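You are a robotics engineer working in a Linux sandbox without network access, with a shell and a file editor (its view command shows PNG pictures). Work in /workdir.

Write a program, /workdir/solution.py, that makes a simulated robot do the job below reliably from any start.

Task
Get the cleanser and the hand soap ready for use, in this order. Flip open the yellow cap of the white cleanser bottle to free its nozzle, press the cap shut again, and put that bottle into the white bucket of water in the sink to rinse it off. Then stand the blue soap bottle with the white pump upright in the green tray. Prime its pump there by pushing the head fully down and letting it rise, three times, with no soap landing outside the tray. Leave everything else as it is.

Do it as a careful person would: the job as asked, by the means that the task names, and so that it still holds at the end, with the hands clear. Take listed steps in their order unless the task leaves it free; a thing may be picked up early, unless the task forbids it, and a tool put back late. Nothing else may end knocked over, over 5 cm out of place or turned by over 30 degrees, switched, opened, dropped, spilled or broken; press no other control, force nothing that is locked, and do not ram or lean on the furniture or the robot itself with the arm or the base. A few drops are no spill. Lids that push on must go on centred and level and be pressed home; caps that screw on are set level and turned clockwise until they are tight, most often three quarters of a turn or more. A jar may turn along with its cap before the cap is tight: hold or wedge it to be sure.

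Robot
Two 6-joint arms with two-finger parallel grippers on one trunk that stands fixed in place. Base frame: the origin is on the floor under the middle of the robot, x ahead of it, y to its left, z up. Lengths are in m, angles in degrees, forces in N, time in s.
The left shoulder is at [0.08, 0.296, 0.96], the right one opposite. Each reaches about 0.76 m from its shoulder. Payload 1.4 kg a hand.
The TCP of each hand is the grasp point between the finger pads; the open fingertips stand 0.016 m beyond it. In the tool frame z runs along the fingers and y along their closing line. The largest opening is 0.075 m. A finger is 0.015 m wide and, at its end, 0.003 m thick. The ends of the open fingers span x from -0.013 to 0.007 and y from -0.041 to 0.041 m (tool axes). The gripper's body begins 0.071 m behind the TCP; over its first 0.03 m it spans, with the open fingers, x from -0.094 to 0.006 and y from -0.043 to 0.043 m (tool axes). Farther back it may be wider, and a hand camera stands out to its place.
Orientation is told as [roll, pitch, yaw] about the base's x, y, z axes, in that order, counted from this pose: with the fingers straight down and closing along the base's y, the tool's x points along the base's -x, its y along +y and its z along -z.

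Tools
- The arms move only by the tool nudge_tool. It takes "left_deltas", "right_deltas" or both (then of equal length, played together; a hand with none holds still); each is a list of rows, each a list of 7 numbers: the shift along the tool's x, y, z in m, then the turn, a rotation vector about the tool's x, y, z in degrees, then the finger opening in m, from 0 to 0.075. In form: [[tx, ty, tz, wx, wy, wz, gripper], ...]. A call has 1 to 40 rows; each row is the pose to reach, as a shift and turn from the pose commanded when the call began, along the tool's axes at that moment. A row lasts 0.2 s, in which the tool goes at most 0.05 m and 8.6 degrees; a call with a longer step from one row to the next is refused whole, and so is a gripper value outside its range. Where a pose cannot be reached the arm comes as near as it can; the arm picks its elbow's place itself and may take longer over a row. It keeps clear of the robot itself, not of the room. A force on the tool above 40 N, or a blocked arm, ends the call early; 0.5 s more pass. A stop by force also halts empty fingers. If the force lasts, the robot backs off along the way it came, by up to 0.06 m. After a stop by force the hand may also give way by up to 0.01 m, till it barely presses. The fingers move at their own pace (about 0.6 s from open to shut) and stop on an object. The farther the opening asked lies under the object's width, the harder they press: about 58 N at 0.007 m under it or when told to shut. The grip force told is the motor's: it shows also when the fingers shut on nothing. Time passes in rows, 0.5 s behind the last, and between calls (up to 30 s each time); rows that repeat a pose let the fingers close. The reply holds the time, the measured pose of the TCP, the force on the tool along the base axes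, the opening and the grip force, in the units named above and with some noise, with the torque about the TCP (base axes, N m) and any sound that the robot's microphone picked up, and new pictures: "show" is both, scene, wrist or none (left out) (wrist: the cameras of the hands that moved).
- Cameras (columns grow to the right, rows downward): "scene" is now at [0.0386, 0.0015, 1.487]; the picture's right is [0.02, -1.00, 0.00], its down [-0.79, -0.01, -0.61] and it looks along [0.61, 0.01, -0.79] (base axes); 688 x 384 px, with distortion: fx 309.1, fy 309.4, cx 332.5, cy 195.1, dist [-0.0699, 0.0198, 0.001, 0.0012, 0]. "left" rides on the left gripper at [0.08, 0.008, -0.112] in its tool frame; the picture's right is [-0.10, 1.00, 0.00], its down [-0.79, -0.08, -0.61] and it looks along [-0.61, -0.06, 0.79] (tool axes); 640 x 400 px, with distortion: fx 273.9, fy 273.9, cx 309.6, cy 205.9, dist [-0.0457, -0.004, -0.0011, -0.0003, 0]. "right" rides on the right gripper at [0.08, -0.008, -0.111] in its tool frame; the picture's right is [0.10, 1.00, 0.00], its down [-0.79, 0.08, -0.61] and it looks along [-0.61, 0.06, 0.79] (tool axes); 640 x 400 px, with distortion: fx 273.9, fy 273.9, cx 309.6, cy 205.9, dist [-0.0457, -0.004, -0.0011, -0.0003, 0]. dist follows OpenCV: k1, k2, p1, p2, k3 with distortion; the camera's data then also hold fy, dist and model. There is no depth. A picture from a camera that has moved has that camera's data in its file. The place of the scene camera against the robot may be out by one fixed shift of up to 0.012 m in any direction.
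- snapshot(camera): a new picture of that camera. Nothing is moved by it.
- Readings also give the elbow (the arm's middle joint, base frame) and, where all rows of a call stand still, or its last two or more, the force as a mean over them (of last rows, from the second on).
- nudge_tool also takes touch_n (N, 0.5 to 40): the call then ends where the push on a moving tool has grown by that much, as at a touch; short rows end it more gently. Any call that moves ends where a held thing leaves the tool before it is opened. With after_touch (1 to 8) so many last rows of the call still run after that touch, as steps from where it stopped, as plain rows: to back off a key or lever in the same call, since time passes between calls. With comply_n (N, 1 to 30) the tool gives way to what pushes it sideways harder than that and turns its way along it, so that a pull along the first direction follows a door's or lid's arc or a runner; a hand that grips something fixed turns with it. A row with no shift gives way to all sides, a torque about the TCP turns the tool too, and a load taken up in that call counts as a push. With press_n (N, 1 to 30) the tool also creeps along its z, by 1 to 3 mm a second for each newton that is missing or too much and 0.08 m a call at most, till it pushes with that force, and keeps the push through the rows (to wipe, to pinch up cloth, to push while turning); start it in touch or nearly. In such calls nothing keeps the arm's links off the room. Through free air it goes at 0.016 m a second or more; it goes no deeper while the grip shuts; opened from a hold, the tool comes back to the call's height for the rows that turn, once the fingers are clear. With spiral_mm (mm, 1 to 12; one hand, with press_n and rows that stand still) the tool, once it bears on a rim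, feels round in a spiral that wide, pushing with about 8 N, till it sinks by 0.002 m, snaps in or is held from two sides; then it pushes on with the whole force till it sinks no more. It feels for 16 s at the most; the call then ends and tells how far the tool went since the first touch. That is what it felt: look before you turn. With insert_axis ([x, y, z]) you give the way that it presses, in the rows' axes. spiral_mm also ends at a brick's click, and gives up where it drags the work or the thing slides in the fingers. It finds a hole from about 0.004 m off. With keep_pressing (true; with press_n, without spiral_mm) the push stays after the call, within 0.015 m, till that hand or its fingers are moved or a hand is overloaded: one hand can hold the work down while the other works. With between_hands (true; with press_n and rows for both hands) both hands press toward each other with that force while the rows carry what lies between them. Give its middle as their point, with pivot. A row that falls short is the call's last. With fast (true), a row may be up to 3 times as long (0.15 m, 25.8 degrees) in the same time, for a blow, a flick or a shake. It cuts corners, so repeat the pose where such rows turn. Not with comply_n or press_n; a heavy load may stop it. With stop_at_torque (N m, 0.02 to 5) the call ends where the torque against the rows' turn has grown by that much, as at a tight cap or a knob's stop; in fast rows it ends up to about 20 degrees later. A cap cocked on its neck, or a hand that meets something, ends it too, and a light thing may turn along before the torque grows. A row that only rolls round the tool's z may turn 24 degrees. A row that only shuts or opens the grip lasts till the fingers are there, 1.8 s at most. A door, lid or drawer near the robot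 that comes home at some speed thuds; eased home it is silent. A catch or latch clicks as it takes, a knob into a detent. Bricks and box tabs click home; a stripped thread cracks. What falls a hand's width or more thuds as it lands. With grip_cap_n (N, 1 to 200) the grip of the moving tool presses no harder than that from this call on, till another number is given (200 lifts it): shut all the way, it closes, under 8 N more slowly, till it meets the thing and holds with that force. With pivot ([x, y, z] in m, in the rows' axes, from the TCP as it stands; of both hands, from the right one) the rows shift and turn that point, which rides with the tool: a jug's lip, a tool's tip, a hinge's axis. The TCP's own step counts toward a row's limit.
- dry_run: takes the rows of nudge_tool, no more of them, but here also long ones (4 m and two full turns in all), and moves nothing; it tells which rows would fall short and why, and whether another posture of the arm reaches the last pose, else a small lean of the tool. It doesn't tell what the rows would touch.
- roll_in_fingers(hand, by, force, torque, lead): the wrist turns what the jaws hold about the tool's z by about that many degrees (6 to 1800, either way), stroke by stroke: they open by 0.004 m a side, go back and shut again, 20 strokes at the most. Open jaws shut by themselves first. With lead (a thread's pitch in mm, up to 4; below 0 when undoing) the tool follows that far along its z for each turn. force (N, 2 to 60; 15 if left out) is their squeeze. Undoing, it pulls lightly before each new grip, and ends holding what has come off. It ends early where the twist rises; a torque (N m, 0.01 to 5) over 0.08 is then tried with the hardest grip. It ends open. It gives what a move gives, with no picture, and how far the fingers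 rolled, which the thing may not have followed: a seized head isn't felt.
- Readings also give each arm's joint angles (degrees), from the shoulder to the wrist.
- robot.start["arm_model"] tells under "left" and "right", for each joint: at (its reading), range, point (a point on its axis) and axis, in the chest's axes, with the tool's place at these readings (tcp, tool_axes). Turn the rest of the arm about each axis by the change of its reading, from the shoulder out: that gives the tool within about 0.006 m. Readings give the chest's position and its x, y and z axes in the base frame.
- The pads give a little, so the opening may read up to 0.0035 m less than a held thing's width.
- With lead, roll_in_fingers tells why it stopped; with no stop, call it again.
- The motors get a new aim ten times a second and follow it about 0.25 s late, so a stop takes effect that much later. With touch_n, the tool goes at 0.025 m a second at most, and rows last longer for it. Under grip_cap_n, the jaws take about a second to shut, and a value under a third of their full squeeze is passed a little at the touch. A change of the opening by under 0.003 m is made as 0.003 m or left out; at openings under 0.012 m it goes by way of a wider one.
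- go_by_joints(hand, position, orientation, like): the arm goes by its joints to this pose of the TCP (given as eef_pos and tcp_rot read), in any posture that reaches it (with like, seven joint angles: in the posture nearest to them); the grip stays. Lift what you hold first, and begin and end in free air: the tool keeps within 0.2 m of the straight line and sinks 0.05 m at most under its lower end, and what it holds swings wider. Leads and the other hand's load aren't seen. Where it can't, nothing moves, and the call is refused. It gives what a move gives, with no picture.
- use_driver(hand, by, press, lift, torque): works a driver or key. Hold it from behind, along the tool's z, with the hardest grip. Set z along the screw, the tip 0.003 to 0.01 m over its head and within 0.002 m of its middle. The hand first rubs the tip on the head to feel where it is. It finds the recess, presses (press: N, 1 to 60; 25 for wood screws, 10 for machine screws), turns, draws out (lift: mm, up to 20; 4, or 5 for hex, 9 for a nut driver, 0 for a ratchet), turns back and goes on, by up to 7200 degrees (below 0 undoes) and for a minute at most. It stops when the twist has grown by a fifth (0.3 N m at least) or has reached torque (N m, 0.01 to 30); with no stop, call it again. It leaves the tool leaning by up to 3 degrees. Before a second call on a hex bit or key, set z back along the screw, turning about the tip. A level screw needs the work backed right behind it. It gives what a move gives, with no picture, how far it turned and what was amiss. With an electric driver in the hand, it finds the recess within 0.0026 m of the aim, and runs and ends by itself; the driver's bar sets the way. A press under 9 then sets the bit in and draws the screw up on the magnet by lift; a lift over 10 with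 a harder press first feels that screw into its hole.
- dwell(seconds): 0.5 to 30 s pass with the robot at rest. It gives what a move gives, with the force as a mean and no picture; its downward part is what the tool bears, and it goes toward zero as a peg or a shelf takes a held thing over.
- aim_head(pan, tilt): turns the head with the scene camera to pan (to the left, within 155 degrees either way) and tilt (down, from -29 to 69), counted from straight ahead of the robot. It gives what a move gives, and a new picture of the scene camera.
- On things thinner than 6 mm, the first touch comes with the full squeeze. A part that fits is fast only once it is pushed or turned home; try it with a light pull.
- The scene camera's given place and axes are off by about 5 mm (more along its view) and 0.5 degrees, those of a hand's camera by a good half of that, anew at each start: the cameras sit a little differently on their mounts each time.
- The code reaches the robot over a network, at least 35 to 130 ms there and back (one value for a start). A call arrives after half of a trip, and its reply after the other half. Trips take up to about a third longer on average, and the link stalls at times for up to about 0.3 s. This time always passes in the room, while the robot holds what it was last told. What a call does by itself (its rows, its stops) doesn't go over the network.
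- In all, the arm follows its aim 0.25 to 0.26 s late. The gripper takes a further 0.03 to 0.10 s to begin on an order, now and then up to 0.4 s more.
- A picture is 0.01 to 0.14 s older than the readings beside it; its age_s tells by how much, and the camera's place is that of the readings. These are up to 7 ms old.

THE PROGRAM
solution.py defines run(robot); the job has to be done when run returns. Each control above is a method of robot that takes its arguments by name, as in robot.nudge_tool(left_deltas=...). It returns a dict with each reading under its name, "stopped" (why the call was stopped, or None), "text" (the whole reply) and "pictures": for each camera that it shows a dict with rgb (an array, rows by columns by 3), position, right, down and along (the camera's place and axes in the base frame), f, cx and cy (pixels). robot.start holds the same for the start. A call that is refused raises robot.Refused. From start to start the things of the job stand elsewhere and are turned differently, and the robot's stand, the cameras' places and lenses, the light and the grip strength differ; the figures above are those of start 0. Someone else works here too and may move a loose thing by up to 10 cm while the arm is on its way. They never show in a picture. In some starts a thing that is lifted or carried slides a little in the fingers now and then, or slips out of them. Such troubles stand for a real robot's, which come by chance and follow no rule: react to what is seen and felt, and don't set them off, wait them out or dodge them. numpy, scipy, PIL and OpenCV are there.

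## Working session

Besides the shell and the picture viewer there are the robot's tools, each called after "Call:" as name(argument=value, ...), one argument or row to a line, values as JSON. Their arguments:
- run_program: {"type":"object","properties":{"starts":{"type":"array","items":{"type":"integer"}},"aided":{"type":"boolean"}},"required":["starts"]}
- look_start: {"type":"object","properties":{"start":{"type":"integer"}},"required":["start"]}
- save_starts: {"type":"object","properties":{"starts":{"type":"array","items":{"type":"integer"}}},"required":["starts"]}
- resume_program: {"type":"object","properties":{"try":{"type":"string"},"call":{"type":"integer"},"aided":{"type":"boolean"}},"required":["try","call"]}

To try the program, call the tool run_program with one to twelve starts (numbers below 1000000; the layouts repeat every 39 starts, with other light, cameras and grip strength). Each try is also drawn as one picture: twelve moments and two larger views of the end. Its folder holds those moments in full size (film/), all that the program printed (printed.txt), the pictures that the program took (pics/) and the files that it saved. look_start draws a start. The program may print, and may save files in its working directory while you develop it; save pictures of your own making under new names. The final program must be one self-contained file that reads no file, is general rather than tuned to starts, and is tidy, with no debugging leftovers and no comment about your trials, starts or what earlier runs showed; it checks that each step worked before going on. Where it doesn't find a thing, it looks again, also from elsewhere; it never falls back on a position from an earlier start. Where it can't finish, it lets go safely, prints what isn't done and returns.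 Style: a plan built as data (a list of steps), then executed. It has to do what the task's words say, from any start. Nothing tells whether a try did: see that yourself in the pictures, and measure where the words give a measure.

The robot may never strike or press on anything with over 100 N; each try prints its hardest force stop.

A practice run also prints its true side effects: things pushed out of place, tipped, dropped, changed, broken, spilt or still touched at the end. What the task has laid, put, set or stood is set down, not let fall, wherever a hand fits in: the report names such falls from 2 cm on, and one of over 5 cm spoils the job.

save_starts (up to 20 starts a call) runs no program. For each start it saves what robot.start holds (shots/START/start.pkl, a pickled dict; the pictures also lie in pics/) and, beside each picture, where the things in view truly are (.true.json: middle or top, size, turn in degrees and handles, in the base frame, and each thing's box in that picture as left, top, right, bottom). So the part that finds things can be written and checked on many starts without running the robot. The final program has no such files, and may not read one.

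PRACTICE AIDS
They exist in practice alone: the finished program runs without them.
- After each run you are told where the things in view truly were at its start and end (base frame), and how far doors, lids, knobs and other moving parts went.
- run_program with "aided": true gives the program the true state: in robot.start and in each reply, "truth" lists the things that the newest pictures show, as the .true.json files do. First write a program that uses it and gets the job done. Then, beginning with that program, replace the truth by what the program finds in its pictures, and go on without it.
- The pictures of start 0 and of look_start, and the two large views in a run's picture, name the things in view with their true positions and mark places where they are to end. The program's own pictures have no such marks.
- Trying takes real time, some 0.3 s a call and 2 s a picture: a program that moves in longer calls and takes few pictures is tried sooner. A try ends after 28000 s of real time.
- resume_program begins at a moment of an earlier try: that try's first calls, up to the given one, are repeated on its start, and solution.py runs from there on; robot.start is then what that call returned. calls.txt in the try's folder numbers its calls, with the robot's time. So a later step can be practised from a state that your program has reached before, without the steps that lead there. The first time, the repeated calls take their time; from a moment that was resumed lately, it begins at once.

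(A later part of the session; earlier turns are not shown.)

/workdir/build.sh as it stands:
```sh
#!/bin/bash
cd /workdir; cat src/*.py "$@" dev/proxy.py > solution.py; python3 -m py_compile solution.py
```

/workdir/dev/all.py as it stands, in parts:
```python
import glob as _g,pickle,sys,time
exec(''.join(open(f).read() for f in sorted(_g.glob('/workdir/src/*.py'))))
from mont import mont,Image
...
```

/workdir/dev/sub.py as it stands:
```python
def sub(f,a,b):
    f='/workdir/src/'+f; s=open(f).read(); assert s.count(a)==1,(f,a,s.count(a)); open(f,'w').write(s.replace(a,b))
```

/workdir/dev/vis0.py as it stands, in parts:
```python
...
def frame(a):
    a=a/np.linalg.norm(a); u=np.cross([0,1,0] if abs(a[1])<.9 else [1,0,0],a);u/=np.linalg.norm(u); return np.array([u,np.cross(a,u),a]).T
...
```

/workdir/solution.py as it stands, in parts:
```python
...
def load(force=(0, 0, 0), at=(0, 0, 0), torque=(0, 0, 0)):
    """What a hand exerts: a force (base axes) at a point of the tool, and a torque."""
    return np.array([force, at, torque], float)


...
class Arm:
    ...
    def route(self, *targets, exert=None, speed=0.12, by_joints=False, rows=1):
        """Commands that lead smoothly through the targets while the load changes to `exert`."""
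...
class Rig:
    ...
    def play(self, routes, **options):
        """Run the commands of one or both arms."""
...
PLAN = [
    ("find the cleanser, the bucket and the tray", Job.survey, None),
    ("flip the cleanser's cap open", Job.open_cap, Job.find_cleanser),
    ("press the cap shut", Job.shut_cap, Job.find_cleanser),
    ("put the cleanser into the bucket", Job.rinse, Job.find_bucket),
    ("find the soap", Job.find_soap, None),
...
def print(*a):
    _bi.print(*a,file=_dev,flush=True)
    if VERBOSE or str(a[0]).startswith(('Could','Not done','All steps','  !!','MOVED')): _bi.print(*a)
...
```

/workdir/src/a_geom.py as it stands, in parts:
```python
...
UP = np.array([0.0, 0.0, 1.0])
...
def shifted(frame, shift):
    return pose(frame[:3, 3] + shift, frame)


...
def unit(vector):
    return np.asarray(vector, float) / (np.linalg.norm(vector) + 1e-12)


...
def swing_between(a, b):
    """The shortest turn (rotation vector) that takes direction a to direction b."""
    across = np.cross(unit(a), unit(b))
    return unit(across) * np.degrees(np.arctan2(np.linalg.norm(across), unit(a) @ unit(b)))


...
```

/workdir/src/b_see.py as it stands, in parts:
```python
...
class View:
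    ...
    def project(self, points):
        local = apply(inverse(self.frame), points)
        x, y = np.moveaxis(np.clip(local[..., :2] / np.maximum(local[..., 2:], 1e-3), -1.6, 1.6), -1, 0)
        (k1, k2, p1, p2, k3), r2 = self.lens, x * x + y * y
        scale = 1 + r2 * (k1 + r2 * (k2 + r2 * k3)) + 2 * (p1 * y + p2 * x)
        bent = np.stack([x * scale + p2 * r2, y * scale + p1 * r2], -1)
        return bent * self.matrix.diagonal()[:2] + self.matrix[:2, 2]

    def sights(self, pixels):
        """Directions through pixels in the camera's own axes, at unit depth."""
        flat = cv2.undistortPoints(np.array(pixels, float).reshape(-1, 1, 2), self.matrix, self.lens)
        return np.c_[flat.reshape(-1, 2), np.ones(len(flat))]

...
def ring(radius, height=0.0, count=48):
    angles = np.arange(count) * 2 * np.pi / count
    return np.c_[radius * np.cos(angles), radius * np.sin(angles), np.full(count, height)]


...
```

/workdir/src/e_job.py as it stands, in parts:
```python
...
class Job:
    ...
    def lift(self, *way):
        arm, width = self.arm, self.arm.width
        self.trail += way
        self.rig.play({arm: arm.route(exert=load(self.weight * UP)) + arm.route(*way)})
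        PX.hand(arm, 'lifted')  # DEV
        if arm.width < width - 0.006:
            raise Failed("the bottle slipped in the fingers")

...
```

```bash
cd /workdir && sed -n 1,290p src/e_job.py
```

```text
# ----------------------------------------------------------------- the job

# Joint angles at which the hand camera overlooks the sink from well above it.
OVERLOOKS = [(-22, -100, 76, 66, 42, -50), (-5, -120, 100, 55, 20, 20), (8, -105, 80, 74, 8, -35),
             (35, -92, 72, 76, -8, 5), (38, -78, 54, 64, -40, 58), (30, -56, 38, 52, -10, -20),
             (16, -72, 44, 58, 2, 5)]
HOME = pose([0.30, -0.25, 0.885], FINGERS_DOWN)
ASIDE = pose([0.30, -0.47, 1.10], aimed(-10, 50))
CLEANSER_WEIGHT, SOAP_WEIGHT = 7.0, 2.4
CLEANSER = np.array([(0, y, z, 0.024) for y, z in product((-0.017, 0.017), (-0.2, -0.16, -0.12, -0.08))])
LID_DIP, LID_SHUT, LID_OPEN = 16, 6, 125
RISES = np.array([0, 0.02, 0.04, 0.06, 0.08, 0.105, 0.14, 0.19, 0.25, 0.305])   # of the cleanser over the bucket's floor


def natural_heading(place):
    return bearing(place - ARM_BASE["right"])


def backed(tool, distance):
    return tool @ pose([0, 0, -distance])


def tip_at(place, axes):
    return pose(place - axes @ FINGERTIP, axes)


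def needed(thing, name):
    if thing is None:
        raise Failed(f"{name} is not seen")
    return thing


class Job:
    def __init__(self, robot):
        self.rig, self.room = Rig(robot), Room()
        self.arm = self.rig.right
        PX.job = self  # DEV
        self.scene_shift = np.zeros(3)
        self.trail, self.weight = [], 0.0   # the way that a held thing has come, and its weight
        self.pump_force, self.strokes = 19.0, 0

    # Moving about

    def go(self, target):
        if not self.arm.command_known:
            self.arm.park(self.arm.read_pose)
        self.arm.move(*self.room.way(self.arm.goal, target), speed=0.18, by_joints=True)

    def withdraw(self, distance):
        self.arm.move(shifted(self.arm.goal, -distance * toward(bearing(self.arm.goal[:3, 2]))))

    def take(self, grip, width, weight):
        self.arm.move(grip, speed=0.06)
        self.arm.settle()
        if abs(self.arm.grip(0) - width) > 0.008:
            raise Failed("the fingers missed the bottle")
        self.trail, self.weight = [grip], weight

    def lift(self, *way):
        arm, width = self.arm, self.arm.width
        self.trail += way
        self.rig.play({arm: arm.route(exert=load(self.weight * UP)) + arm.route(*way)})
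        PX.hand(arm, 'lifted')  # DEV
        if arm.width < width - 0.006:
            raise Failed("the bottle slipped in the fingers")

    def set_down(self, *way, rows):
        """Carry the held thing along a way, then let its support take its weight."""
        arm = self.arm
        self.trail += way
        self.rig.play({arm: arm.route(*way, speed=0.3, rows=rows) + arm.route(exert=load(-0.5 * UP), rows=6)})
        for _ in range(3):
            PX.hand(arm, 'down')  # DEV
            if arm.pose[2, 3] > arm.goal[2, 3] - 0.003:
                return
            arm.move(shifted(arm.goal, -0.015 * UP), speed=0.03)
        raise Failed("nothing bears the bottle")

    def release(self, opening=OPEN):
        """Open by degrees, so that a leaning bottle comes upright between the fingers."""
        self.arm.grip(min(self.arm.width + 0.012, opening))
        self.arm.grip(opening)
        self.trail = []

    def let_go(self):
        """Put back whatever is held and take the hand clear."""
        arm = self.arm
        if self.trail:
            reached = int(np.argmin([gap(tool, arm.pose)[0] for tool in self.trail]))
            if arm.width > 0.01:
                self.rig.play({arm: arm.route(exert=load(self.weight * UP)) + arm.route(*self.trail[reached::-1], speed=0.14)
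                               + arm.route(exert=load(), rows=5)})
                self.release()
            elif reached:
                arm.move(*self.trail[reached:0:-1])
            self.trail = []
        arm.move(exert=load(), speed=0.05)
        if self.room.sink_front is not None:
            arm.grip(min(arm.width + 0.014, OPEN))
            if self.room.hand_clearance(arm.goal) < 0.015:
                arm.move(backed(arm.goal, 0.045))
            arm.opening = OPEN
            self.go(ASIDE)
            arm.park(ASIDE)

    # Looking

    def look_from_head(self, pan=-12):
        view = View(self.rig.call("aim_head", pan=pan, tilt=48)["pictures"]["scene"])
        view.frame = shifted(view.frame, self.scene_shift)
        balls = arm_balls(self.arm.pose, hand_balls(self.arm.opening))
        corners = balls[:, None, :3] + balls[:, None, 3:] * np.array(list(product((-1, 1), repeat=3)))
        view.hidden = view.shadow(*corners, corners[-5:].reshape(-1, 3))
        return view

    def overlook(self):
        """A view from the head with the hand aside, and the hand camera's views from above."""
        scene, views = self.look_from_head(), []
        for joints in OVERLOOKS:
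            self.arm.move(chain("right", joints)[0], speed=0.2, by_joints=True)
            views.append(self.arm.look())
        return scene, views

    def seek(self, see, name):
        """Look for a thing ahead, then to either side, then with the empty hand's camera from above."""
        def views():
            yield from map(self.look_from_head, (-12, -40, 15))
            if not self.trail:
                yield from self.overlook()[1]

        return needed(next((found for found in map(see, views()) if found is not None), None), name)

    def look_around(self, top, swings, above=0.04):
        """Views of a bottle's top from close by and from several sides, as steep as the arm allows."""
        views = []
        for heading in natural_heading(top) + np.array(swings):
            tools = (pose(top + above * UP - (0.04 + 0.009 * k) * toward(heading), aimed(heading, 56 - 2.5 * k))
                     for k in range(18))
            tool = next((t for t in tools if self.room.reach_cost(t) == 0 and self.room.hand_clearance(t) > 0.02), None)
            if tool is not None:
                self.go(tool)
                views.append(self.arm.look())
        return views

    def calibrate(self, scene, views):
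        """Fit the hand to its views, and the head camera to the hand's by the bucket that both see."""
        self.arm.calibrate(views)
        # The further off an arm's readings are, the less steady it is near full stretch.
        error = gap(HOME, chain("right", joints_for("right", HOME) + self.arm.offsets)[0])[0]
        self.room.least_bend = min(226 * np.sqrt(0.005 + error), 36)
        print('least bend %.1f' % self.room.least_bend)  # DEV
        self.room.bucket, from_head = needed(see_bucket(scene, *views), "the bucket"), see_bucket(scene)
        if from_head is not None:
            shift = (self.room.bucket - from_head)[:3, 3]
            self.scene_shift, scene.frame = self.scene_shift + shift, shifted(scene.frame, shift)

    def survey(self):
        arm, room, rig = self.arm, self.room, self.rig
        rig.play({a: a.route(shifted(a.pose, max(1.07 - a.pose[2, 3], 0) * UP)) for a in (rig.left, rig.right)})
        rig.left.park(pose([0.22, 0.36, 1.07], aimed(15, 70)))
        arm.park(ASIDE)
        scene, views = self.overlook()
        self.calibrate(scene, views)
        top = self.spot_cap(views)
        room.sink_front, room.sink_side, room.tray = see_counter_edge(scene) + 0.08, top[1] - 0.042, see_tray(scene)
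        close = self.look_around(top, (45, -40, 0))
        self.calibrate(scene, views + close)
        self.place_cap(close, views)

    def spot_cap(self, views):
        """Where the cap's top roughly is."""
        top = needed(locate(views, "yellow", LEDGE + CLEANSER_HEIGHT - 0.012), "the cleanser") + 0.012 * UP
        self.room.cap = pose(top)
        return top

    def place_cap(self, close, views):
        """The cap's pose from close views; where no shut cap is seen, one with a raised lid is looked for."""
        def agree(places):
            return len(places) >= 2 and np.ptp(places, axis=0).max() < 0.015

        tops = [top for top in map(see_cap, close) if top is not None]
        if not agree(tops):
            rough = pose(self.room.cap[:3, 3], turn([0, 0, see_tab(views + close, self.room.cap[:3, 3])]))
            tops = [cap[:3, 3] for cap, _ in filter(None, (see_lid(view, rough) for view in close))]
        if not agree(tops):
            raise Failed("the views of the cap disagree")
        top = np.mean(tops, 0)
        self.room.cap = pose(top, turn([0, 0, see_tab(views + close, top)]))
        PX.survey(self)  # DEV

    def find_cleanser(self):
        _, views = self.overlook()
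        self.place_cap(self.look_around(self.spot_cap(views), (45, -40, 0), above=0.06), views)

    # The flip lid

    def hinge_heading(self):
        natural = natural_heading(self.room.cap[:3, 3])
        return natural + wrap(bearing(self.room.cap[:3, 1]) - natural, 180)

    def cap_grip(self, heading, dip, beyond=0.014):
        """The fingers across the whole cap, their tips so far beyond its axis."""
        return tip_at(apply(self.room.cap, [0.001, 0, -0.014 - beyond]) + beyond * toward(heading), aimed(heading, dip))

    def lid_grip(self, angle):
        """The fingers across the lid, from its tab to its hinge side."""
        cap, axes = self.room.cap, aimed(self.hinge_heading(), LID_DIP)
        middle = apply(cap, [0.002, 0, HINGE[2]])
        return lid_swing(cap, angle) @ turned(pose(middle - 0.006 * axes[:, 0], axes), 6 * cap[:3, 1], middle)

    def lid_fork(self, angle):
        """The fingers on either face of the raised lid."""
        cap, heading = self.room.cap, self.hinge_heading()
        place = apply(lid_swing(cap, 90) @ cap, [0.004, 0, -0.005]) + 0.007 * toward(heading)
        return lid_swing(cap, angle - 90) @ tip_at(place, aimed(heading, LID_DIP))

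    def lid_press(self, angle):
        """The shut fingertips on the lid's top."""
        cap, heading = self.room.cap, self.hinge_heading()
        return tip_at(apply(lid_swing(cap, angle) @ cap, [0.005, 0, 0]) + 0.002 * toward(heading), aimed(heading, 25))

    def lid_angle(self, at_most=LID_RANGE):
        """Look at the lid; the cap's place is corrected too, mostly across the line of sight."""
        view = self.arm.look()
        cap, angle = needed(see_lid(view, self.room.cap, at_most), "the cap")
        shift, sight = (cap - self.room.cap)[:3, 3], unit(cap[:3, 3] - view.place)
        PX.tell('seen %.1f' % angle, (shift * 1e3).round(1), 'err', ((self.arm.pose - self.arm.goal)[:3, 3] * 1e3).round(1), self.arm.width, PX.m())  # DEV
        if np.linalg.norm(shift) > 0.015:
            raise Failed("the cleanser is not where it was")
        self.room.cap = shifted(cap, -0.7 * (shift @ sight) * sight)
        return angle

    def face_cleanser(self):
        """Turn the bottle on the spot where the hand cannot work along its hinge."""
        room, natural = self.room, natural_heading(self.room.cap[:3, 3])
        askew = self.hinge_heading() - natural
        if abs(askew) < 20 or abs(askew) < 48 and room.allows(
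                [self.lid_grip(0), self.lid_grip(70), self.lid_fork(40), self.lid_fork(155)], 0.056):
            return
        grips = [self.cap_grip(natural + share * askew, 24) for share in np.linspace(0.5, -0.4, 7)]
        self.go(backed(grips[0], 0.06))
        self.lid_angle()
        self.take(grips[0], 2 * CAP_RADIUS, CLEANSER_WEIGHT)
        self.arm.move(exert=load(0.8 * CLEANSER_WEIGHT * UP))
        self.set_down(*grips[1:], rows=16)
        self.release()
        self.arm.move(backed(self.arm.goal, 0.06), exert=load())
        self.place_cap(self.look_around(room.cap[:3, 3], (-45, 45, 0)), [])

    def fork_lid(self):
        """Slip the fingers over the raised lid; gives its angle."""
        arm = self.arm
        arm.move(backed(self.lid_fork(self.lid_angle()), 0.035))
        angle = self.lid_angle()
        arm.opening = 0.03
        arm.move(self.lid_fork(angle), speed=0.04)
        arm.settle()
        arm.grip(0.015)
        return angle

    def open_cap(self):
        arm = self.arm
        self.face_cleanser()
        self.go(backed(self.lid_grip(0), 0.05))
        if self.lid_angle() < 45:
            arm.move(self.lid_grip(0))
            angle = self.lid_angle()
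            angle = 0 if angle < LID_SHUT else angle
            arm.move(self.lid_grip(angle))
            arm.settle(0.001)
            arm.grip(0)
            arm.move(*map(self.lid_grip, np.linspace(angle, 70, 15)), speed=0.06)
            arm.grip(0.056)
            self.withdraw(0.045)
            if self.lid_angle() < 45:
                raise Failed("the lid did not come up")
        arm.move(*map(self.lid_fork, np.linspace(self.fork_lid(), LID_RANGE + 6, 12)), speed=0.08)
        if self.lid_angle() < LID_OPEN:
            raise Failed("the lid is not wide open")

    def shut_cap(self):
        arm = self.arm
        if arm.opening == OPEN:
            self.go(backed(self.lid_grip(0), 0.05))
            if self.lid_angle() > 55:
                self.fork_lid()
        if arm.opening < OPEN:
            arm.move(*map(self.lid_fork, np.linspace(self.lid_angle(), 40, 14)), speed=0.08)
```

```bash
cd /workdir && sed -n 291,540p src/e_job.py; cat dev/proxy.py
```

```text
            self.withdraw(0.04)
        arm.opening = 0.0
        arm.move(shifted(self.lid_press(90), -0.04 * toward(self.hinge_heading())))
        angle = self.lid_angle()
        if angle > 65:
            raise Failed("the lid did not swing back")
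        arm.move(self.lid_press(angle + 30))
        arm.settle()
        arm.move(*map(self.lid_press, np.linspace(angle + 20, 0, 10)), speed=0.03)
        for force in (5, 11):
            arm.move(exert=load(-force * UP, FINGERTIP), speed=0.03)
            arm.move(exert=load(), speed=0.05)
            if self.lid_angle(at_most=60) < LID_SHUT:
                break
        arm.move(shifted(arm.goal, 0.025 * UP))
        arm.grip(OPEN)
        if self.lid_angle() > LID_SHUT:
            raise Failed("the lid is not shut")

    # The bucket

    def way_into_bucket(self):
        """The hand's poses from the grip on the ledge to the bucket's floor, or as near as it fits in."""
        room, hinge = self.room, self.hinge_heading()

        def tool_at(rise, hold, x, y, heading, lean):
            low = self.cap_grip(hinge, *hold)[2, 3] - LEDGE + BUCKET_FLOOR
            return pose([x, y, low + rise], aimed(heading, hold[0] + lean))

        def cost(rise, hold, *where):
            tool = tool_at(rise, hold, *where)
            bottle = placed(inverse(room.bucket) @ tool @ inverse(self.cap_grip(hinge, *hold)) @ room.cap, CLEANSER)
            to_wall = (-beyond_bucket_wall(bottle) - bottle[:, 3]).min()
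            clear = room.hand_clearance(tool, 0.055, False)
            return (shortfall(clear, 0.03) + shortfall(clear, 0.004) + room.reach_cost(tool)
                    + 0.3 * shortfall(to_wall, 0.012 + 0.08 * rise) + (where[3] / 14) ** 4)

        def end_cost(rise, dip, beyond, *where):
            return (cost(rise, (dip, beyond), *where) + room.reach_cost(self.cap_grip(hinge, dip, beyond))
                    + 100 * rise + ((dip - 30) / 60) ** 2 + 0.4 * shortfall(beyond, 0.014))

        def lift_cost(x, y, heading, lean):
            tool = tool_at(RISES[-1], hold, x, y, heading, lean)
            excess = max(0, trailing(tool, load(CLEANSER_WEIGHT * UP)) - 0.06)
            return room.reach_cost(tool) + (lean / 20) ** 4 + (excess / 0.006) ** 2

        def next_to(where, span, price):
            return search(lambda *new: price(*new) + 0.1 * (((new - where) / span) ** 2).sum(),
                          where - span, where + span, tries=20, best=1)

        x, y = room.bucket[:2, 3]
        (least,), hold, where = np.split(search(end_cost, [0, 21, 0.007, x - 0.12, y - 0.12, -10, -8],
                                                [0.04, 42, 0.014, x + 0.06, y + 0.06, 75, 8], 1500, 8), [1, 3])
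        tools, rises = [tool_at(least, hold, *where)], RISES + least * (1 - RISES / RISES[-1])
        print('bucket plan', round(least, 3), np.round(hold, 3), np.round(where, 3), 'clear %.3f' % room.hand_clearance(tools[0], 0.055, False))  # DEV
        for before, rise in zip(rises, rises[1:]):
            sway = min((rise - least) / 0.08, 1) ** 2   # none while the fingers are around the standing bottle's cap
            where = next_to(where, np.array([sway, sway, 400 * sway, 250]) * (rise - before), partial(cost, rise, hold))
            tools.append(tool_at(rise, hold, *where))
        grip = self.cap_grip(hinge, *hold)
        lifted = next_to(np.r_[grip[:2, 3], hinge, 0], np.array([0.05, 0.02, 12, 16]), lift_cost)
        return [grip, tool_at(RISES[-1], hold, *lifted), *tools[::-1]]

    def check_bucket(self):
        distance, angle = gap(needed(see_bucket(self.look_from_head()), "the bucket"), self.room.bucket)
        print('bucket check %.3f %.1f' % (distance, angle))  # DEV
        if distance > 0.02 or angle > 10:
            raise Failed("the bucket is not where it was")

    def cleanser_in_bucket(self, scene):
        spots = [scene.on_level(pixels_of(patch), BUCKET_RIM).mean(0) for patch in blobs(scene.colour("yellow"), 15)]
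        return any(beyond_bucket_wall(apply(inverse(self.room.bucket), [spot]))[0] < 0 for spot in spots)

    def find_bucket(self):
        scene, views = self.overlook()
        self.room.bucket = needed(see_bucket(scene, *views), "the bucket")
        self.go(ASIDE)
        if self.cleanser_in_bucket(scene):
            self.room.cap = None
        else:
            self.find_cleanser()

    def rinse(self):
        arm, room = self.arm, self.room
        if room.cap is not None:
            self.check_bucket()
            grip, lifted, *descent = self.way_into_bucket()
            if gap(arm.goal, grip)[0] > 0.08:
                self.go(backed(grip, 0.06))
                self.lid_angle()
            self.take(grip, 2 * CAP_RADIUS, CLEANSER_WEIGHT)
            self.lift(lifted)
            self.check_bucket()
            self.set_down(*descent, rows=30)
            arm.snapshot(); PX.snapshot(camera='scene'); PX.hand(arm, 'in bucket')  # DEV
            if LEDGE + (arm.pose - grip)[2, 3] > BUCKET_FLOOR + 0.048:
                raise Failed("the bottle did not reach the bucket's floor")
            self.release(0.054)
            room.cap = None
            arm.move(exert=load())
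            arm.move(*descent[-2::-1], speed=0.08)
            arm.opening = OPEN
            self.go(ASIDE)
        if not self.cleanser_in_bucket(self.look_from_head()):
            raise Failed("the cleanser is not in the bucket")

    # The soap

    def find_soap(self, floor=LEDGE):
        room = self.room
        room.tray = self.seek(see_tray, "the tray")
        PX.tray(self)  # DEV
        middle = self.seek(lambda view: locate([view], "soap", floor + 0.055), "the soap")
        room.pump = pose([*middle[:2], floor + SOAP_HEIGHT])
        PX.soap(self, 'from head')  # DEV
        self.place_pump((-35, 35, 0))

    def place_pump(self, swings):
        room, top = self.room, self.room.pump[:3, 3]
        views = self.look_around(top, swings)
        middle = needed(locate(views, "soap", top[2] - 0.09, top, 0.06), "the soap")
        pump, sightings = needed(see_pump(views, pose(middle + 0.09 * UP)), "the soap's pump")
        room.pump = pose(pump[:3, 3], turn([0, 0, see_nozzle(sightings)]))
        PX.soap(self, 'placed', 'rough', ((middle - pump[:3, 3])[:2] * 1e3).round())  # DEV

    def sight_pump(self):
        view = self.arm.look()
        pump, _ = needed(see_pump([view], self.room.pump, 0.008), "the soap's pump")
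        if view.sample(1.0 * view.colour("soap"), apply(pump, soap_section(0.094, 0.7))).mean() < 0.1:
            raise Failed("the soap is not where it was")
        PX.match.append(view.sample(1.0 * view.colour("soap"), apply(pump, soap_section(0.094, 0.7))).mean().round(2))  # DEV
        self.room.pump = pump
        PX.soap(self, 'sighted')  # DEV

    def collar_grip(self, heading, dip):
        return tip_at(apply(self.room.pump, [0, 0, -0.051]) + 0.009 * toward(heading), aimed(heading, dip))

    def collar_cost(self, heading, dip):
        """The cost of a grip on the pump's collar: tight places, and a finger that meets the nozzle."""
        room, grip = self.room, self.collar_grip(heading, dip)
        x, y, z = apply(inverse(grip) @ room.pump, [0.026, 0, -0.012])
        caught = np.clip(min(x + 0.010 + 0.9 * (FINGERTIP[2] - z), abs(y) - 0.012), 0, 0.012)
        put = self.place_in_tray(bearing(room.pump[:3, 0]) - heading) @ inverse(room.pump) @ grip
        tight = sum(shortfall(room.hand_clearance(tool, 0.06, False), wanted)
                    for tool, wanted in ((backed(grip, 0.045), 0.015), (grip, 0.015), (put, 0.025)))
        return (room.reach_cost(grip) + 0.3 * shortfall(room.spare_bend(grip), 12) + tight + 25 * caught
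                + ((dip - 20) / 60) ** 2 + (heading / 200) ** 2)

    def place_in_tray(self, nozzle):
        """The pump's pose in the tray: a nozzle so many degrees off the fingers is turned into line with the arm."""
        middle = self.room.tray[:3, 3]
        heading = natural_heading(middle)
        nozzle += heading - np.clip(0.8 * wrap(nozzle, 180), -50, 50)
        spot = middle - np.clip(middle[0] - 0.53, 0, 0.025) * toward(heading) - 0.015 * toward(nozzle)
        return upright(*spot[:2], nozzle, TRAY_FLOOR + SOAP_HEIGHT)

    def stand_soap(self):
        arm, room = self.arm, self.room
        room.sink_side = (room.sink_side + room.pump[1, 3] - 0.044) / 2
        heading, dip = search(self.collar_cost, [-50, 5], [50, 40], tries=200)
        print('collar grip %.0f %.0f cost %.2f clear %.3f nozzle %.0f' % (heading, dip, self.collar_cost(heading, dip), room.hand_clearance(self.collar_grip(heading, dip), 0.06, False), wrap(bearing(room.pump[:3, 0]) - heading)))  # DEV
        self.go(shifted(backed(self.collar_grip(heading, dip), 0.045), 0.02 * UP))
        self.sight_pump()
        arm.grip(0.06)
        grip = self.collar_grip(heading, dip)
        self.take(grip, 0.029, SOAP_WEIGHT)
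        homeward = -toward(natural_heading(grip[:3, 3]))
        raised = (shifted(grip, 0.16 * UP + back * homeward) for back in np.arange(0.05, 0.13, 0.01))
        self.lift(shifted(grip, 0.02 * UP + 0.008 * homeward), shifted(min(raised, key=room.reach_cost), 0.02 * homeward))
        hold, nozzle = inverse(room.pump) @ grip, bearing(room.pump[:3, 0]) - heading
        room.pump = None
        self.lift(shifted(self.place_in_tray(nozzle) @ hold, 0.07 * UP))
        room.tray = needed(see_tray(self.look_from_head()), "the tray")
        PX.tray(self)  # DEV
        heading = bearing(arm.pose[:3, 2])
        held = see_held_soap(arm.look(), arm.pose @ inverse(hold), heading)
        PX.held(self, held)  # DEV
        pump = self.place_in_tray(nozzle)
        put = pump @ inverse(held) @ arm.pose
        self.set_down(shifted(put, 0.06 * UP), put, rows=12)
        arm.snapshot(); PX.held(self, pump)  # DEV
        if arm.pose[2, 3] - put[2, 3] > 0.02:
            raise Failed("the bottle did not reach the tray's floor")
        self.release()
        room.pump = pump
        arm.move(backed(arm.goal, 0.06), exert=load(), speed=0.06)
        self.check_soap()

    def check_soap(self):
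        """The bottle stands upright in the tray, with its nozzle well inside the rim."""
        self.place_pump((30, -35, 0))
        spots = apply(inverse(self.room.tray) @ self.room.pump, [[0, 0, 0], [0.04, 0, 0]])
        if beyond_box(spots, *TRAY_HALF, 0.018).max() > -0.012:
            raise Failed("the soap would not land in the tray")

    def head_grip(self, heading, dip):
        """The pads on either side of the domed head, off which bare fingertips would slide."""
        axes = aimed(heading, dip)
        return pose(apply(self.room.pump, [0, 0, -0.0065]) - axes @ PADS, axes)

    def head_cost(self, heading, dip):
        above = shifted(self.head_grip(heading, dip), 0.028 * UP)
        return (self.room.reach_cost(above) + shortfall(self.room.hand_clearance(above, 0.04, False), 0.04)
                + shortfall(JOINT_HIGH[3] - joints_for("right", above)[3], 13) + shortfall(dip, 38)
                + 10 * trailing(above, load(-self.pump_force * UP, PADS))
                + (wrap(heading - bearing(self.room.pump[:3, 0]), 180) / 60) ** 2)

    def push_pump(self):
        """Push the head down and let it rise; the stroke counts if the head is seen down or blocks the arm."""
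        arm, room = self.arm, self.room
        how = search(self.head_cost, [-60, 25], [45, 52], tries=100, best=2)
        if arm.opening == OPEN:
            self.go(shifted(self.head_grip(*how), 0.028 * UP))
            arm.grip(0.042)
        self.sight_pump()
        grip = self.head_grip(*how)
        arm.move(grip, speed=0.04)
        arm.settle(0.001)
        if not 0.016 < arm.grip(0) < 0.030:
            raise Failed("the fingers missed the pump's head")
        e0 = inverse(pose(room.pump[:3, 3], turn([0, 0, how[0]]))) @ arm.pose  # DEV
        w0 = arm.width  # DEV
        # The push eases for the picture, since an arm that stays far behind its command is stopped.
        holding = min(self.pump_force - 2, 0.1 / trailing(grip, load(-UP, PADS)))
        down = arm.route(shifted(grip, -0.014 * UP), exert=load(-self.pump_force * UP, PADS), speed=0.04)
        try:
            self.rig.play({arm: down + down[-1:] * 2 + arm.route(exert=load(-holding * UP, PADS))})
        except Failed as stop:
            self.strokes += "blocked" in str(stop) and arm.width > 0.016
            raise
        pushed = see_stroke(arm.look(), room.pump)
        PX.press(self, how, pushed, e0, w0)  # DEV
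        arm.move(grip, exert=load(), speed=0.05)
        arm.grip(0.042)
        if needed(pushed, "the soap's pump") < 0.7 * STROKE:
            self.pump_force += 3
            raise Failed("the pump's head did not go fully down")
        self.strokes += 1

    def prime(self, number):
        if self.strokes < number:
            self.push_pump()
        depth = needed(see_stroke(self.arm.look(), self.room.pump), "the soap's pump")
        PX.soap(self, 'risen', depth)  # DEV
        if depth > STROKE / 2:
            raise Failed("the pump's head did not rise")

    def clear_hands(self):
        self.arm.opening = OPEN
        self.go(ASIDE)

import pickle as _pk, traceback as _tb, sys as _sys, builtins as _bi, time as _tm
np.set_printoptions(precision=4,suppress=True,linewidth=200)
_dev=open('dev.txt','w')
def print(*a):
    _bi.print(*a,file=_dev,flush=True)
    if VERBOSE or str(a[0]).startswith(('Could','Not done','All steps','  !!','MOVED')): _bi.print(*a)
def _safe(f):
    def g(*a,**k):
        try: return f(*a,**k)
        except (KeyError,AttributeError): print('  ',f.__name__,a[0].n,*[x for x in a[1:] if isinstance(x,(str,float,int))],[float(m) for m in a[0].match]); a[0].match=[]
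    return g
class Proxy:
    def __init__(s,robot):
        s._r=robot; s.start=robot.start; s.Refused=robot.Refused; s.log=[]; s.calls=[]; s.last=robot.start; s.T={}; s.n=0; s.tag=''; s.match=[]; s.D=np.zeros(3); s.job=None
        s.note(robot.start)
    def note(s,r):
        for t in r.get('truth') or []:
            o=s.T.get(t['name'],{})
            if 'centre' in o and 'centre' in t and t['name'] in('bucket','peg tray','cream cleanser','hand soap bottle') and np.linalg.norm(np.subtract(o['centre'],t['centre']))>.012 and abs(o['centre'][2]-t['centre'][2])<.004 and s.last['right_grasp_force']<5: print('MOVED',s.n,s.last['time_s'],t['name'],o['centre'],o['yaw'],t['centre'],t['yaw'])
            s.T[t['name']]={**o,**t}
    def __getattr__(s,name):
        def f(**kw):
            r=getattr(s._r,name)(**kw); s.n+=1
            if 'time_s' in r:
                s.last={k:v for k,v in r.items() if k!='pictures'}; s.calls.append((s.n,name,kw,s.last))
                if r['stopped']: print('  !!',s.n,r['stopped'][:170])
                if r.get('heard'): print('  ~~',s.n,r['heard'])
            s.note(r)
            for c,p in (r.get('pictures') or {}).items(): s.log.append(dict(tag=f'{s.n} {s.tag}',n=s.n,cam=c,pic=p,truth=r.get('truth'),state={k:v for k,v in s.last.items() if k!='pictures'}))
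            return r
        return f
    def m(s): r=[float(x) for x in s.match]; s.match=[]; return r
    @_safe
    def tell(s,*a):
        l=s.T['cream cleanser flip lid'];c=s.T['cream cleanser']
        print('  T',s.n,'lid',l['now'],c['centre'],c['yaw'],c['tilt'],*a)
    @_safe
    def survey(s,j):
        _pk.dump((j.arm.offsets,j.arm.mount,j.arm.told_mount,s.D,j.scene_shift),open('cal.pkl','wb'))
        r=j.room; c=np.array(s.T['cream cleanser flip lid']['centre'])+[0,0,.005]; s.D=D=r.cap[:3,3]-c
        e=lambda F,n,p:None if F is None else (((F[:2,3]-D[:2]-s.T[n]['centre'][:2])*1e3).round().tolist(),round(wrap(bearing(F[:3,0])-s.T[n]['yaw'],p),1))
        print('off',j.arm.offsets.round(1),'mount',((j.arm.mount-j.arm.told_mount)[:3,3]*1e3).round(1),'D',(D*1e3).round(1),'tab',round(wrap(bearing(r.cap[:3,0])+90-s.T['cream cleanser']['yaw'])),'bucket',e(r.bucket,'bucket',360),'tray',e(r.tray,'peg tray',180),'front',round(r.sink_front-D[0],3))
        _pk.dump((j.arm.offsets,j.arm.mount,j.arm.told_mount,D,j.scene_shift),open('cal.pkl','wb'))
    def hand(s,a,*x): s.tell(*x,'at %s err %s lag %.3f w %.4f'%(a.pose[:3,3].round(3),((a.pose-a.goal)[:3,3]*1e3).round(1),gap(a.command,a.read_pose)[0],a.width),s.T.get('bucket',{}).get('centre'))
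    def bend(s,a,C):
        b=min(joints_for(a.side,c)[2] for c in C)
        if s.job and b<s.job.room.least_bend-3: print('  bend',s.n+1,round(b,1))
    def ptrue(s): return np.array(s.T['hand soap pump']['handles'][0])+s.D
    @_safe
    def soap(s,j,*x):
        P=j.room.pump; b=s.T['hand soap bottle']; print('  S',s.n,*x,'err',((P[:3,3]-s.ptrue())*1e3).round(1),'nozzle',round(wrap(bearing(P[:3,0])-b['yaw']-199)),b['centre'],b['tilt'],s.m())
    @_safe
    def held(s,j,P):
        b=s.T['hand soap bottle']; ax=unit(s.ptrue()-s.D-b['centre'])
        print('  H',s.n,'err',((P[:3,3]-s.ptrue())*1e3).round(1),'axis true',np.degrees(ax[:2]).round(),'seen',np.degrees(P[:2,2]).round(),'nozzle',round(wrap(bearing(P[:3,0])-b['yaw']-199)),b['foot_top_z'],j.arm.width)
    @_safe
    def tray(s,j): F=j.room.tray; t=s.T['peg tray']; print('  tray',s.n,((F[:2,3]-s.D[:2]-t['centre'][:2])*1e3).round(),round(wrap(bearing(F[:3,0])-t['yaw'],180)))
    def press(s,j,how,pushed,e0,w0):
        a=j.arm; e=inverse(pose(j.room.pump[:3,3],turn([0,0,how[0]])))@a.pose
        print('  P',s.n,np.round(how),'seen',pushed,'true',s.T.get('hand soap pump',{}).get('now'),s.T.get('hand soap bottle',{}).get('tilt'),(apply(e0,PADS)*1e3).round(1),(apply(e,PADS)*1e3).round(1),'w',w0,a.width,'noz',round(wrap(bearing(j.room.pump[:3,0])-how[0])),'lag %.3f'%gap(a.command,a.read_pose)[0],s.m())
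_run=run
VERBOSE='main' in globals()
def run(robot):
    global PX
    PX=Proxy(robot)
    try: globals().get('main',_run)(PX)
    except Exception: _tb.print_exc(file=_sys.stdout)
    finally:
        print('cpu',round(_tm.process_time()))
        _pk.dump(PX.log,open('log.pkl','wb')); _pk.dump(PX.calls,open('calls.pkl','wb'))
```

```bash
cd /workdir && cat > final.sh <<'EOF'
#!/bin/bash
cd /workdir
python3 - <<'PY'
import glob,re
text=''.join(open(f).read() for f in sorted(glob.glob('src/*.py')))
text=''.join(l for l in text.splitlines(True) if not l.rstrip().endswith('# DEV'))
text=re.sub(r'\n+(# -{10,})',r'\n\n\n\1',text)
text=re.sub(r'\n{4,}','\n\n\n',text).rstrip()+'\n'
open('solution.py','w').write(text)
PY
python3 -m py_compile solution.py; grep -n "PX\|_tb\|DEV" solution.py; wc -l solution.py; python3 -m pyflakes solution.py 2>&1 | head
awk 'length>120{print FILENAME": "FNR": "length}' solution.py
EOF
chmod +x final.sh
python3 - <<'EOF'
s=open('/workdir/src/a_geom.py').read()
doc='''"""Gets the cleanser and the hand soap ready for use.

The right hand does all the work. It first overlooks the sink, which finds the things and calibrates the soft arm.
It then flips the cleanser's lid open, presses it shut, lowers that bottle into the bucket, stands the soap in the
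tray and makes three strokes with its pump. PLAN, at the end, lists the steps; each checks its own result.
Lengths are in metres, angles in degrees and forces in newtons; poses are 4 x 4 matrices in the base frame.
"""
'''
if not s.startswith('"""'): open('/workdir/src/a_geom.py','w').write(doc+s)
EOF
./final.sh
python3 - <<'EOF'
import ast,re
s=open('/workdir/solution.py').read()
t=ast.parse(s)
names=set()
for n in ast.walk(t):
    if isinstance(n,(ast.FunctionDef,ast.ClassDef)): names.add(n.name)
for n in t.body:
    if isinstance(n,ast.Assign):
        for x in ast.walk(n.targets[0]):
            if isinstance(x,ast.Name): names.add(x.id)
    if isinstance(n,(ast.Import,ast.ImportFrom)):
        for a in n.names: names.add(a.asname or a.name)
print([n for n in names if len(re.findall(r'\b'+n+r'\b',s))<2])
EOF
```

```text
1481 solution.py
python3.13: No module named pyflakes
solution.py: 226: 123
solution.py: 391: 129
solution.py: 409: 124
solution.py: 436: 126
solution.py: 444: 121
solution.py: 935: 121
solution.py: 1011: 125
solution.py: 1365: 122
['swing_between']
```

```bash
cd /workdir && cat dev/sub.py; for n in 226 391 409 436 444 935 1011 1365; do sed -n ${n}p solution.py; done; grep -n "swing_between" -r src dev/*.py | head
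```

```text
def sub(f,a,b):
    f='/workdir/src/'+f; s=open(f).read(); assert s.count(a)==1,(f,a,s.count(a)); open(f,'w').write(s.replace(a,b))
        return doubled / (abs(doubled) + 3 * np.sqrt(abs(doubled)) + 0.3) * ~ndi.binary_dilation(self.hidden, iterations=3)
NOZZLE = np.vstack([ring(0.0029, 0.0275, 12)[:, ::-1] - 0.008 * UP, ring(0.0052, 0.008, 12)[:, ::-1] * [1, 1.4, 1] - 0.006 * UP])
    inside = np.any([((spots[:, None] - hull) * abs(side) / side).imag.min(1) > 0.3 for hull, side in zip(hulls, sides)], 0)
    cells = [(view.project(middle + shifts) - view.project(middle) + size)[:, ::-1] for view, (_, size) in zip(views, tables)]
            ray = unit(view.frame[:3, :3] @ view.sights(view.project(middle) + around[matches.argmax(), ::-1] - size)[0])
RISES = np.array([0, 0.02, 0.04, 0.06, 0.08, 0.105, 0.14, 0.19, 0.25, 0.305])   # of the cleanser over the bucket's floor
                self.rig.play({arm: arm.route(exert=load(self.weight * UP)) + arm.route(*self.trail[reached::-1], speed=0.14)
        self.lift(shifted(grip, 0.02 * UP + 0.008 * homeward), shifted(min(raised, key=room.reach_cost), 0.02 * homeward))
src/a_geom.py:84:def swing_between(a, b):
```

```bash
cd /workdir/dev && python3 - <<'EOF'
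from sub import sub
sub('a_geom.py','''def swing_between(a, b):
    """The shortest turn (rotation vector) that takes direction a to direction b."""
    across = np.cross(unit(a), unit(b))
    return unit(across) * np.degrees(np.arctan2(np.linalg.norm(across), unit(a) @ unit(b)))


''','')
sub('b_see.py','''        return doubled / (abs(doubled) + 3 * np.sqrt(abs(doubled)) + 0.3) * ~ndi.binary_dilation(self.hidden, iterations=3)
''','''        in_sight = ~ndi.binary_dilation(self.hidden, iterations=3)
        return doubled / (abs(doubled) + 3 * np.sqrt(abs(doubled)) + 0.3) * in_sight
''')
sub('b_see.py','''NOZZLE = np.vstack([ring(0.0029, 0.0275, 12)[:, ::-1] - 0.008 * UP, ring(''','''NOZZLE = np.vstack([ring(0.0029, 0.0275, 12)[:, ::-1] - 0.008 * UP,
                    ring(''')
sub('b_see.py','''    inside = np.any([((spots[:, None] - hull) * abs(side) / side).imag.min(1) > 0.3 for hull, side in zip(hulls, sides)], 0)
''','''    depths = [((spots[:, None] - hull) * abs(side) / side).imag.min(1) for hull, side in zip(hulls, sides)]
    inside = np.max(depths, 0) > 0.3
''')
sub('b_see.py','''[:, ::-1] for view, (_, size) in zip(views, tables)]''','''[:, ::-1]
             for view, (_, size) in zip(views, tables)]''')
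sub('b_see.py','''            ray = unit(view.frame[:3, :3] @ view.sights(view.project(middle) + around[matches.argmax(), ::-1] - size)[0])
''','''            pixel = view.project(middle) + around[matches.argmax(), ::-1] - size
            ray = unit(view.frame[:3, :3] @ view.sights(pixel)[0])
''')
sub('e_job.py','''RISES = np.array([0, 0.02, 0.04, 0.06, 0.08, 0.105, 0.14, 0.19, 0.25, 0.305])   # of the cleanser over the bucket's floor''','''RISES = np.array([0, 0.02, 0.04, 0.06, 0.08, 0.105, 0.14, 0.19, 0.25, 0.305])   # over the bucket's floor''')
sub('e_job.py','''                self.rig.play({arm: arm.route(exert=load(self.weight * UP)) + arm.route(*self.trail[reached::-1], speed=0.14)
                               + arm.route(exert=load(), rows=5)})
''','''                back = arm.route(exert=load(self.weight * UP)) + arm.route(*self.trail[reached::-1], speed=0.14)
                self.rig.play({arm: back + arm.route(exert=load(), rows=5)})
''')
sub('e_job.py','''        raised = (shifted(grip, 0.16 * UP + back * homeward) for back in np.arange(0.05, 0.13, 0.01))
        self.lift(shifted(grip, 0.02 * UP + 0.008 * homeward), shifted(min(raised, key=room.reach_cost), 0.02 * homeward))
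''','''        choices = (shifted(grip, 0.16 * UP + back * homeward) for back in np.arange(0.05, 0.13, 0.01))
        raised = shifted(min(choices, key=room.reach_cost), 0.02 * homeward)
        self.lift(shifted(grip, 0.02 * UP + 0.008 * homeward), raised)
''')
EOF
cd .. && ./final.sh && cp solution.py final_v1.py.txt
```

```text
1481 solution.py
python3.13: No module named pyflakes
```

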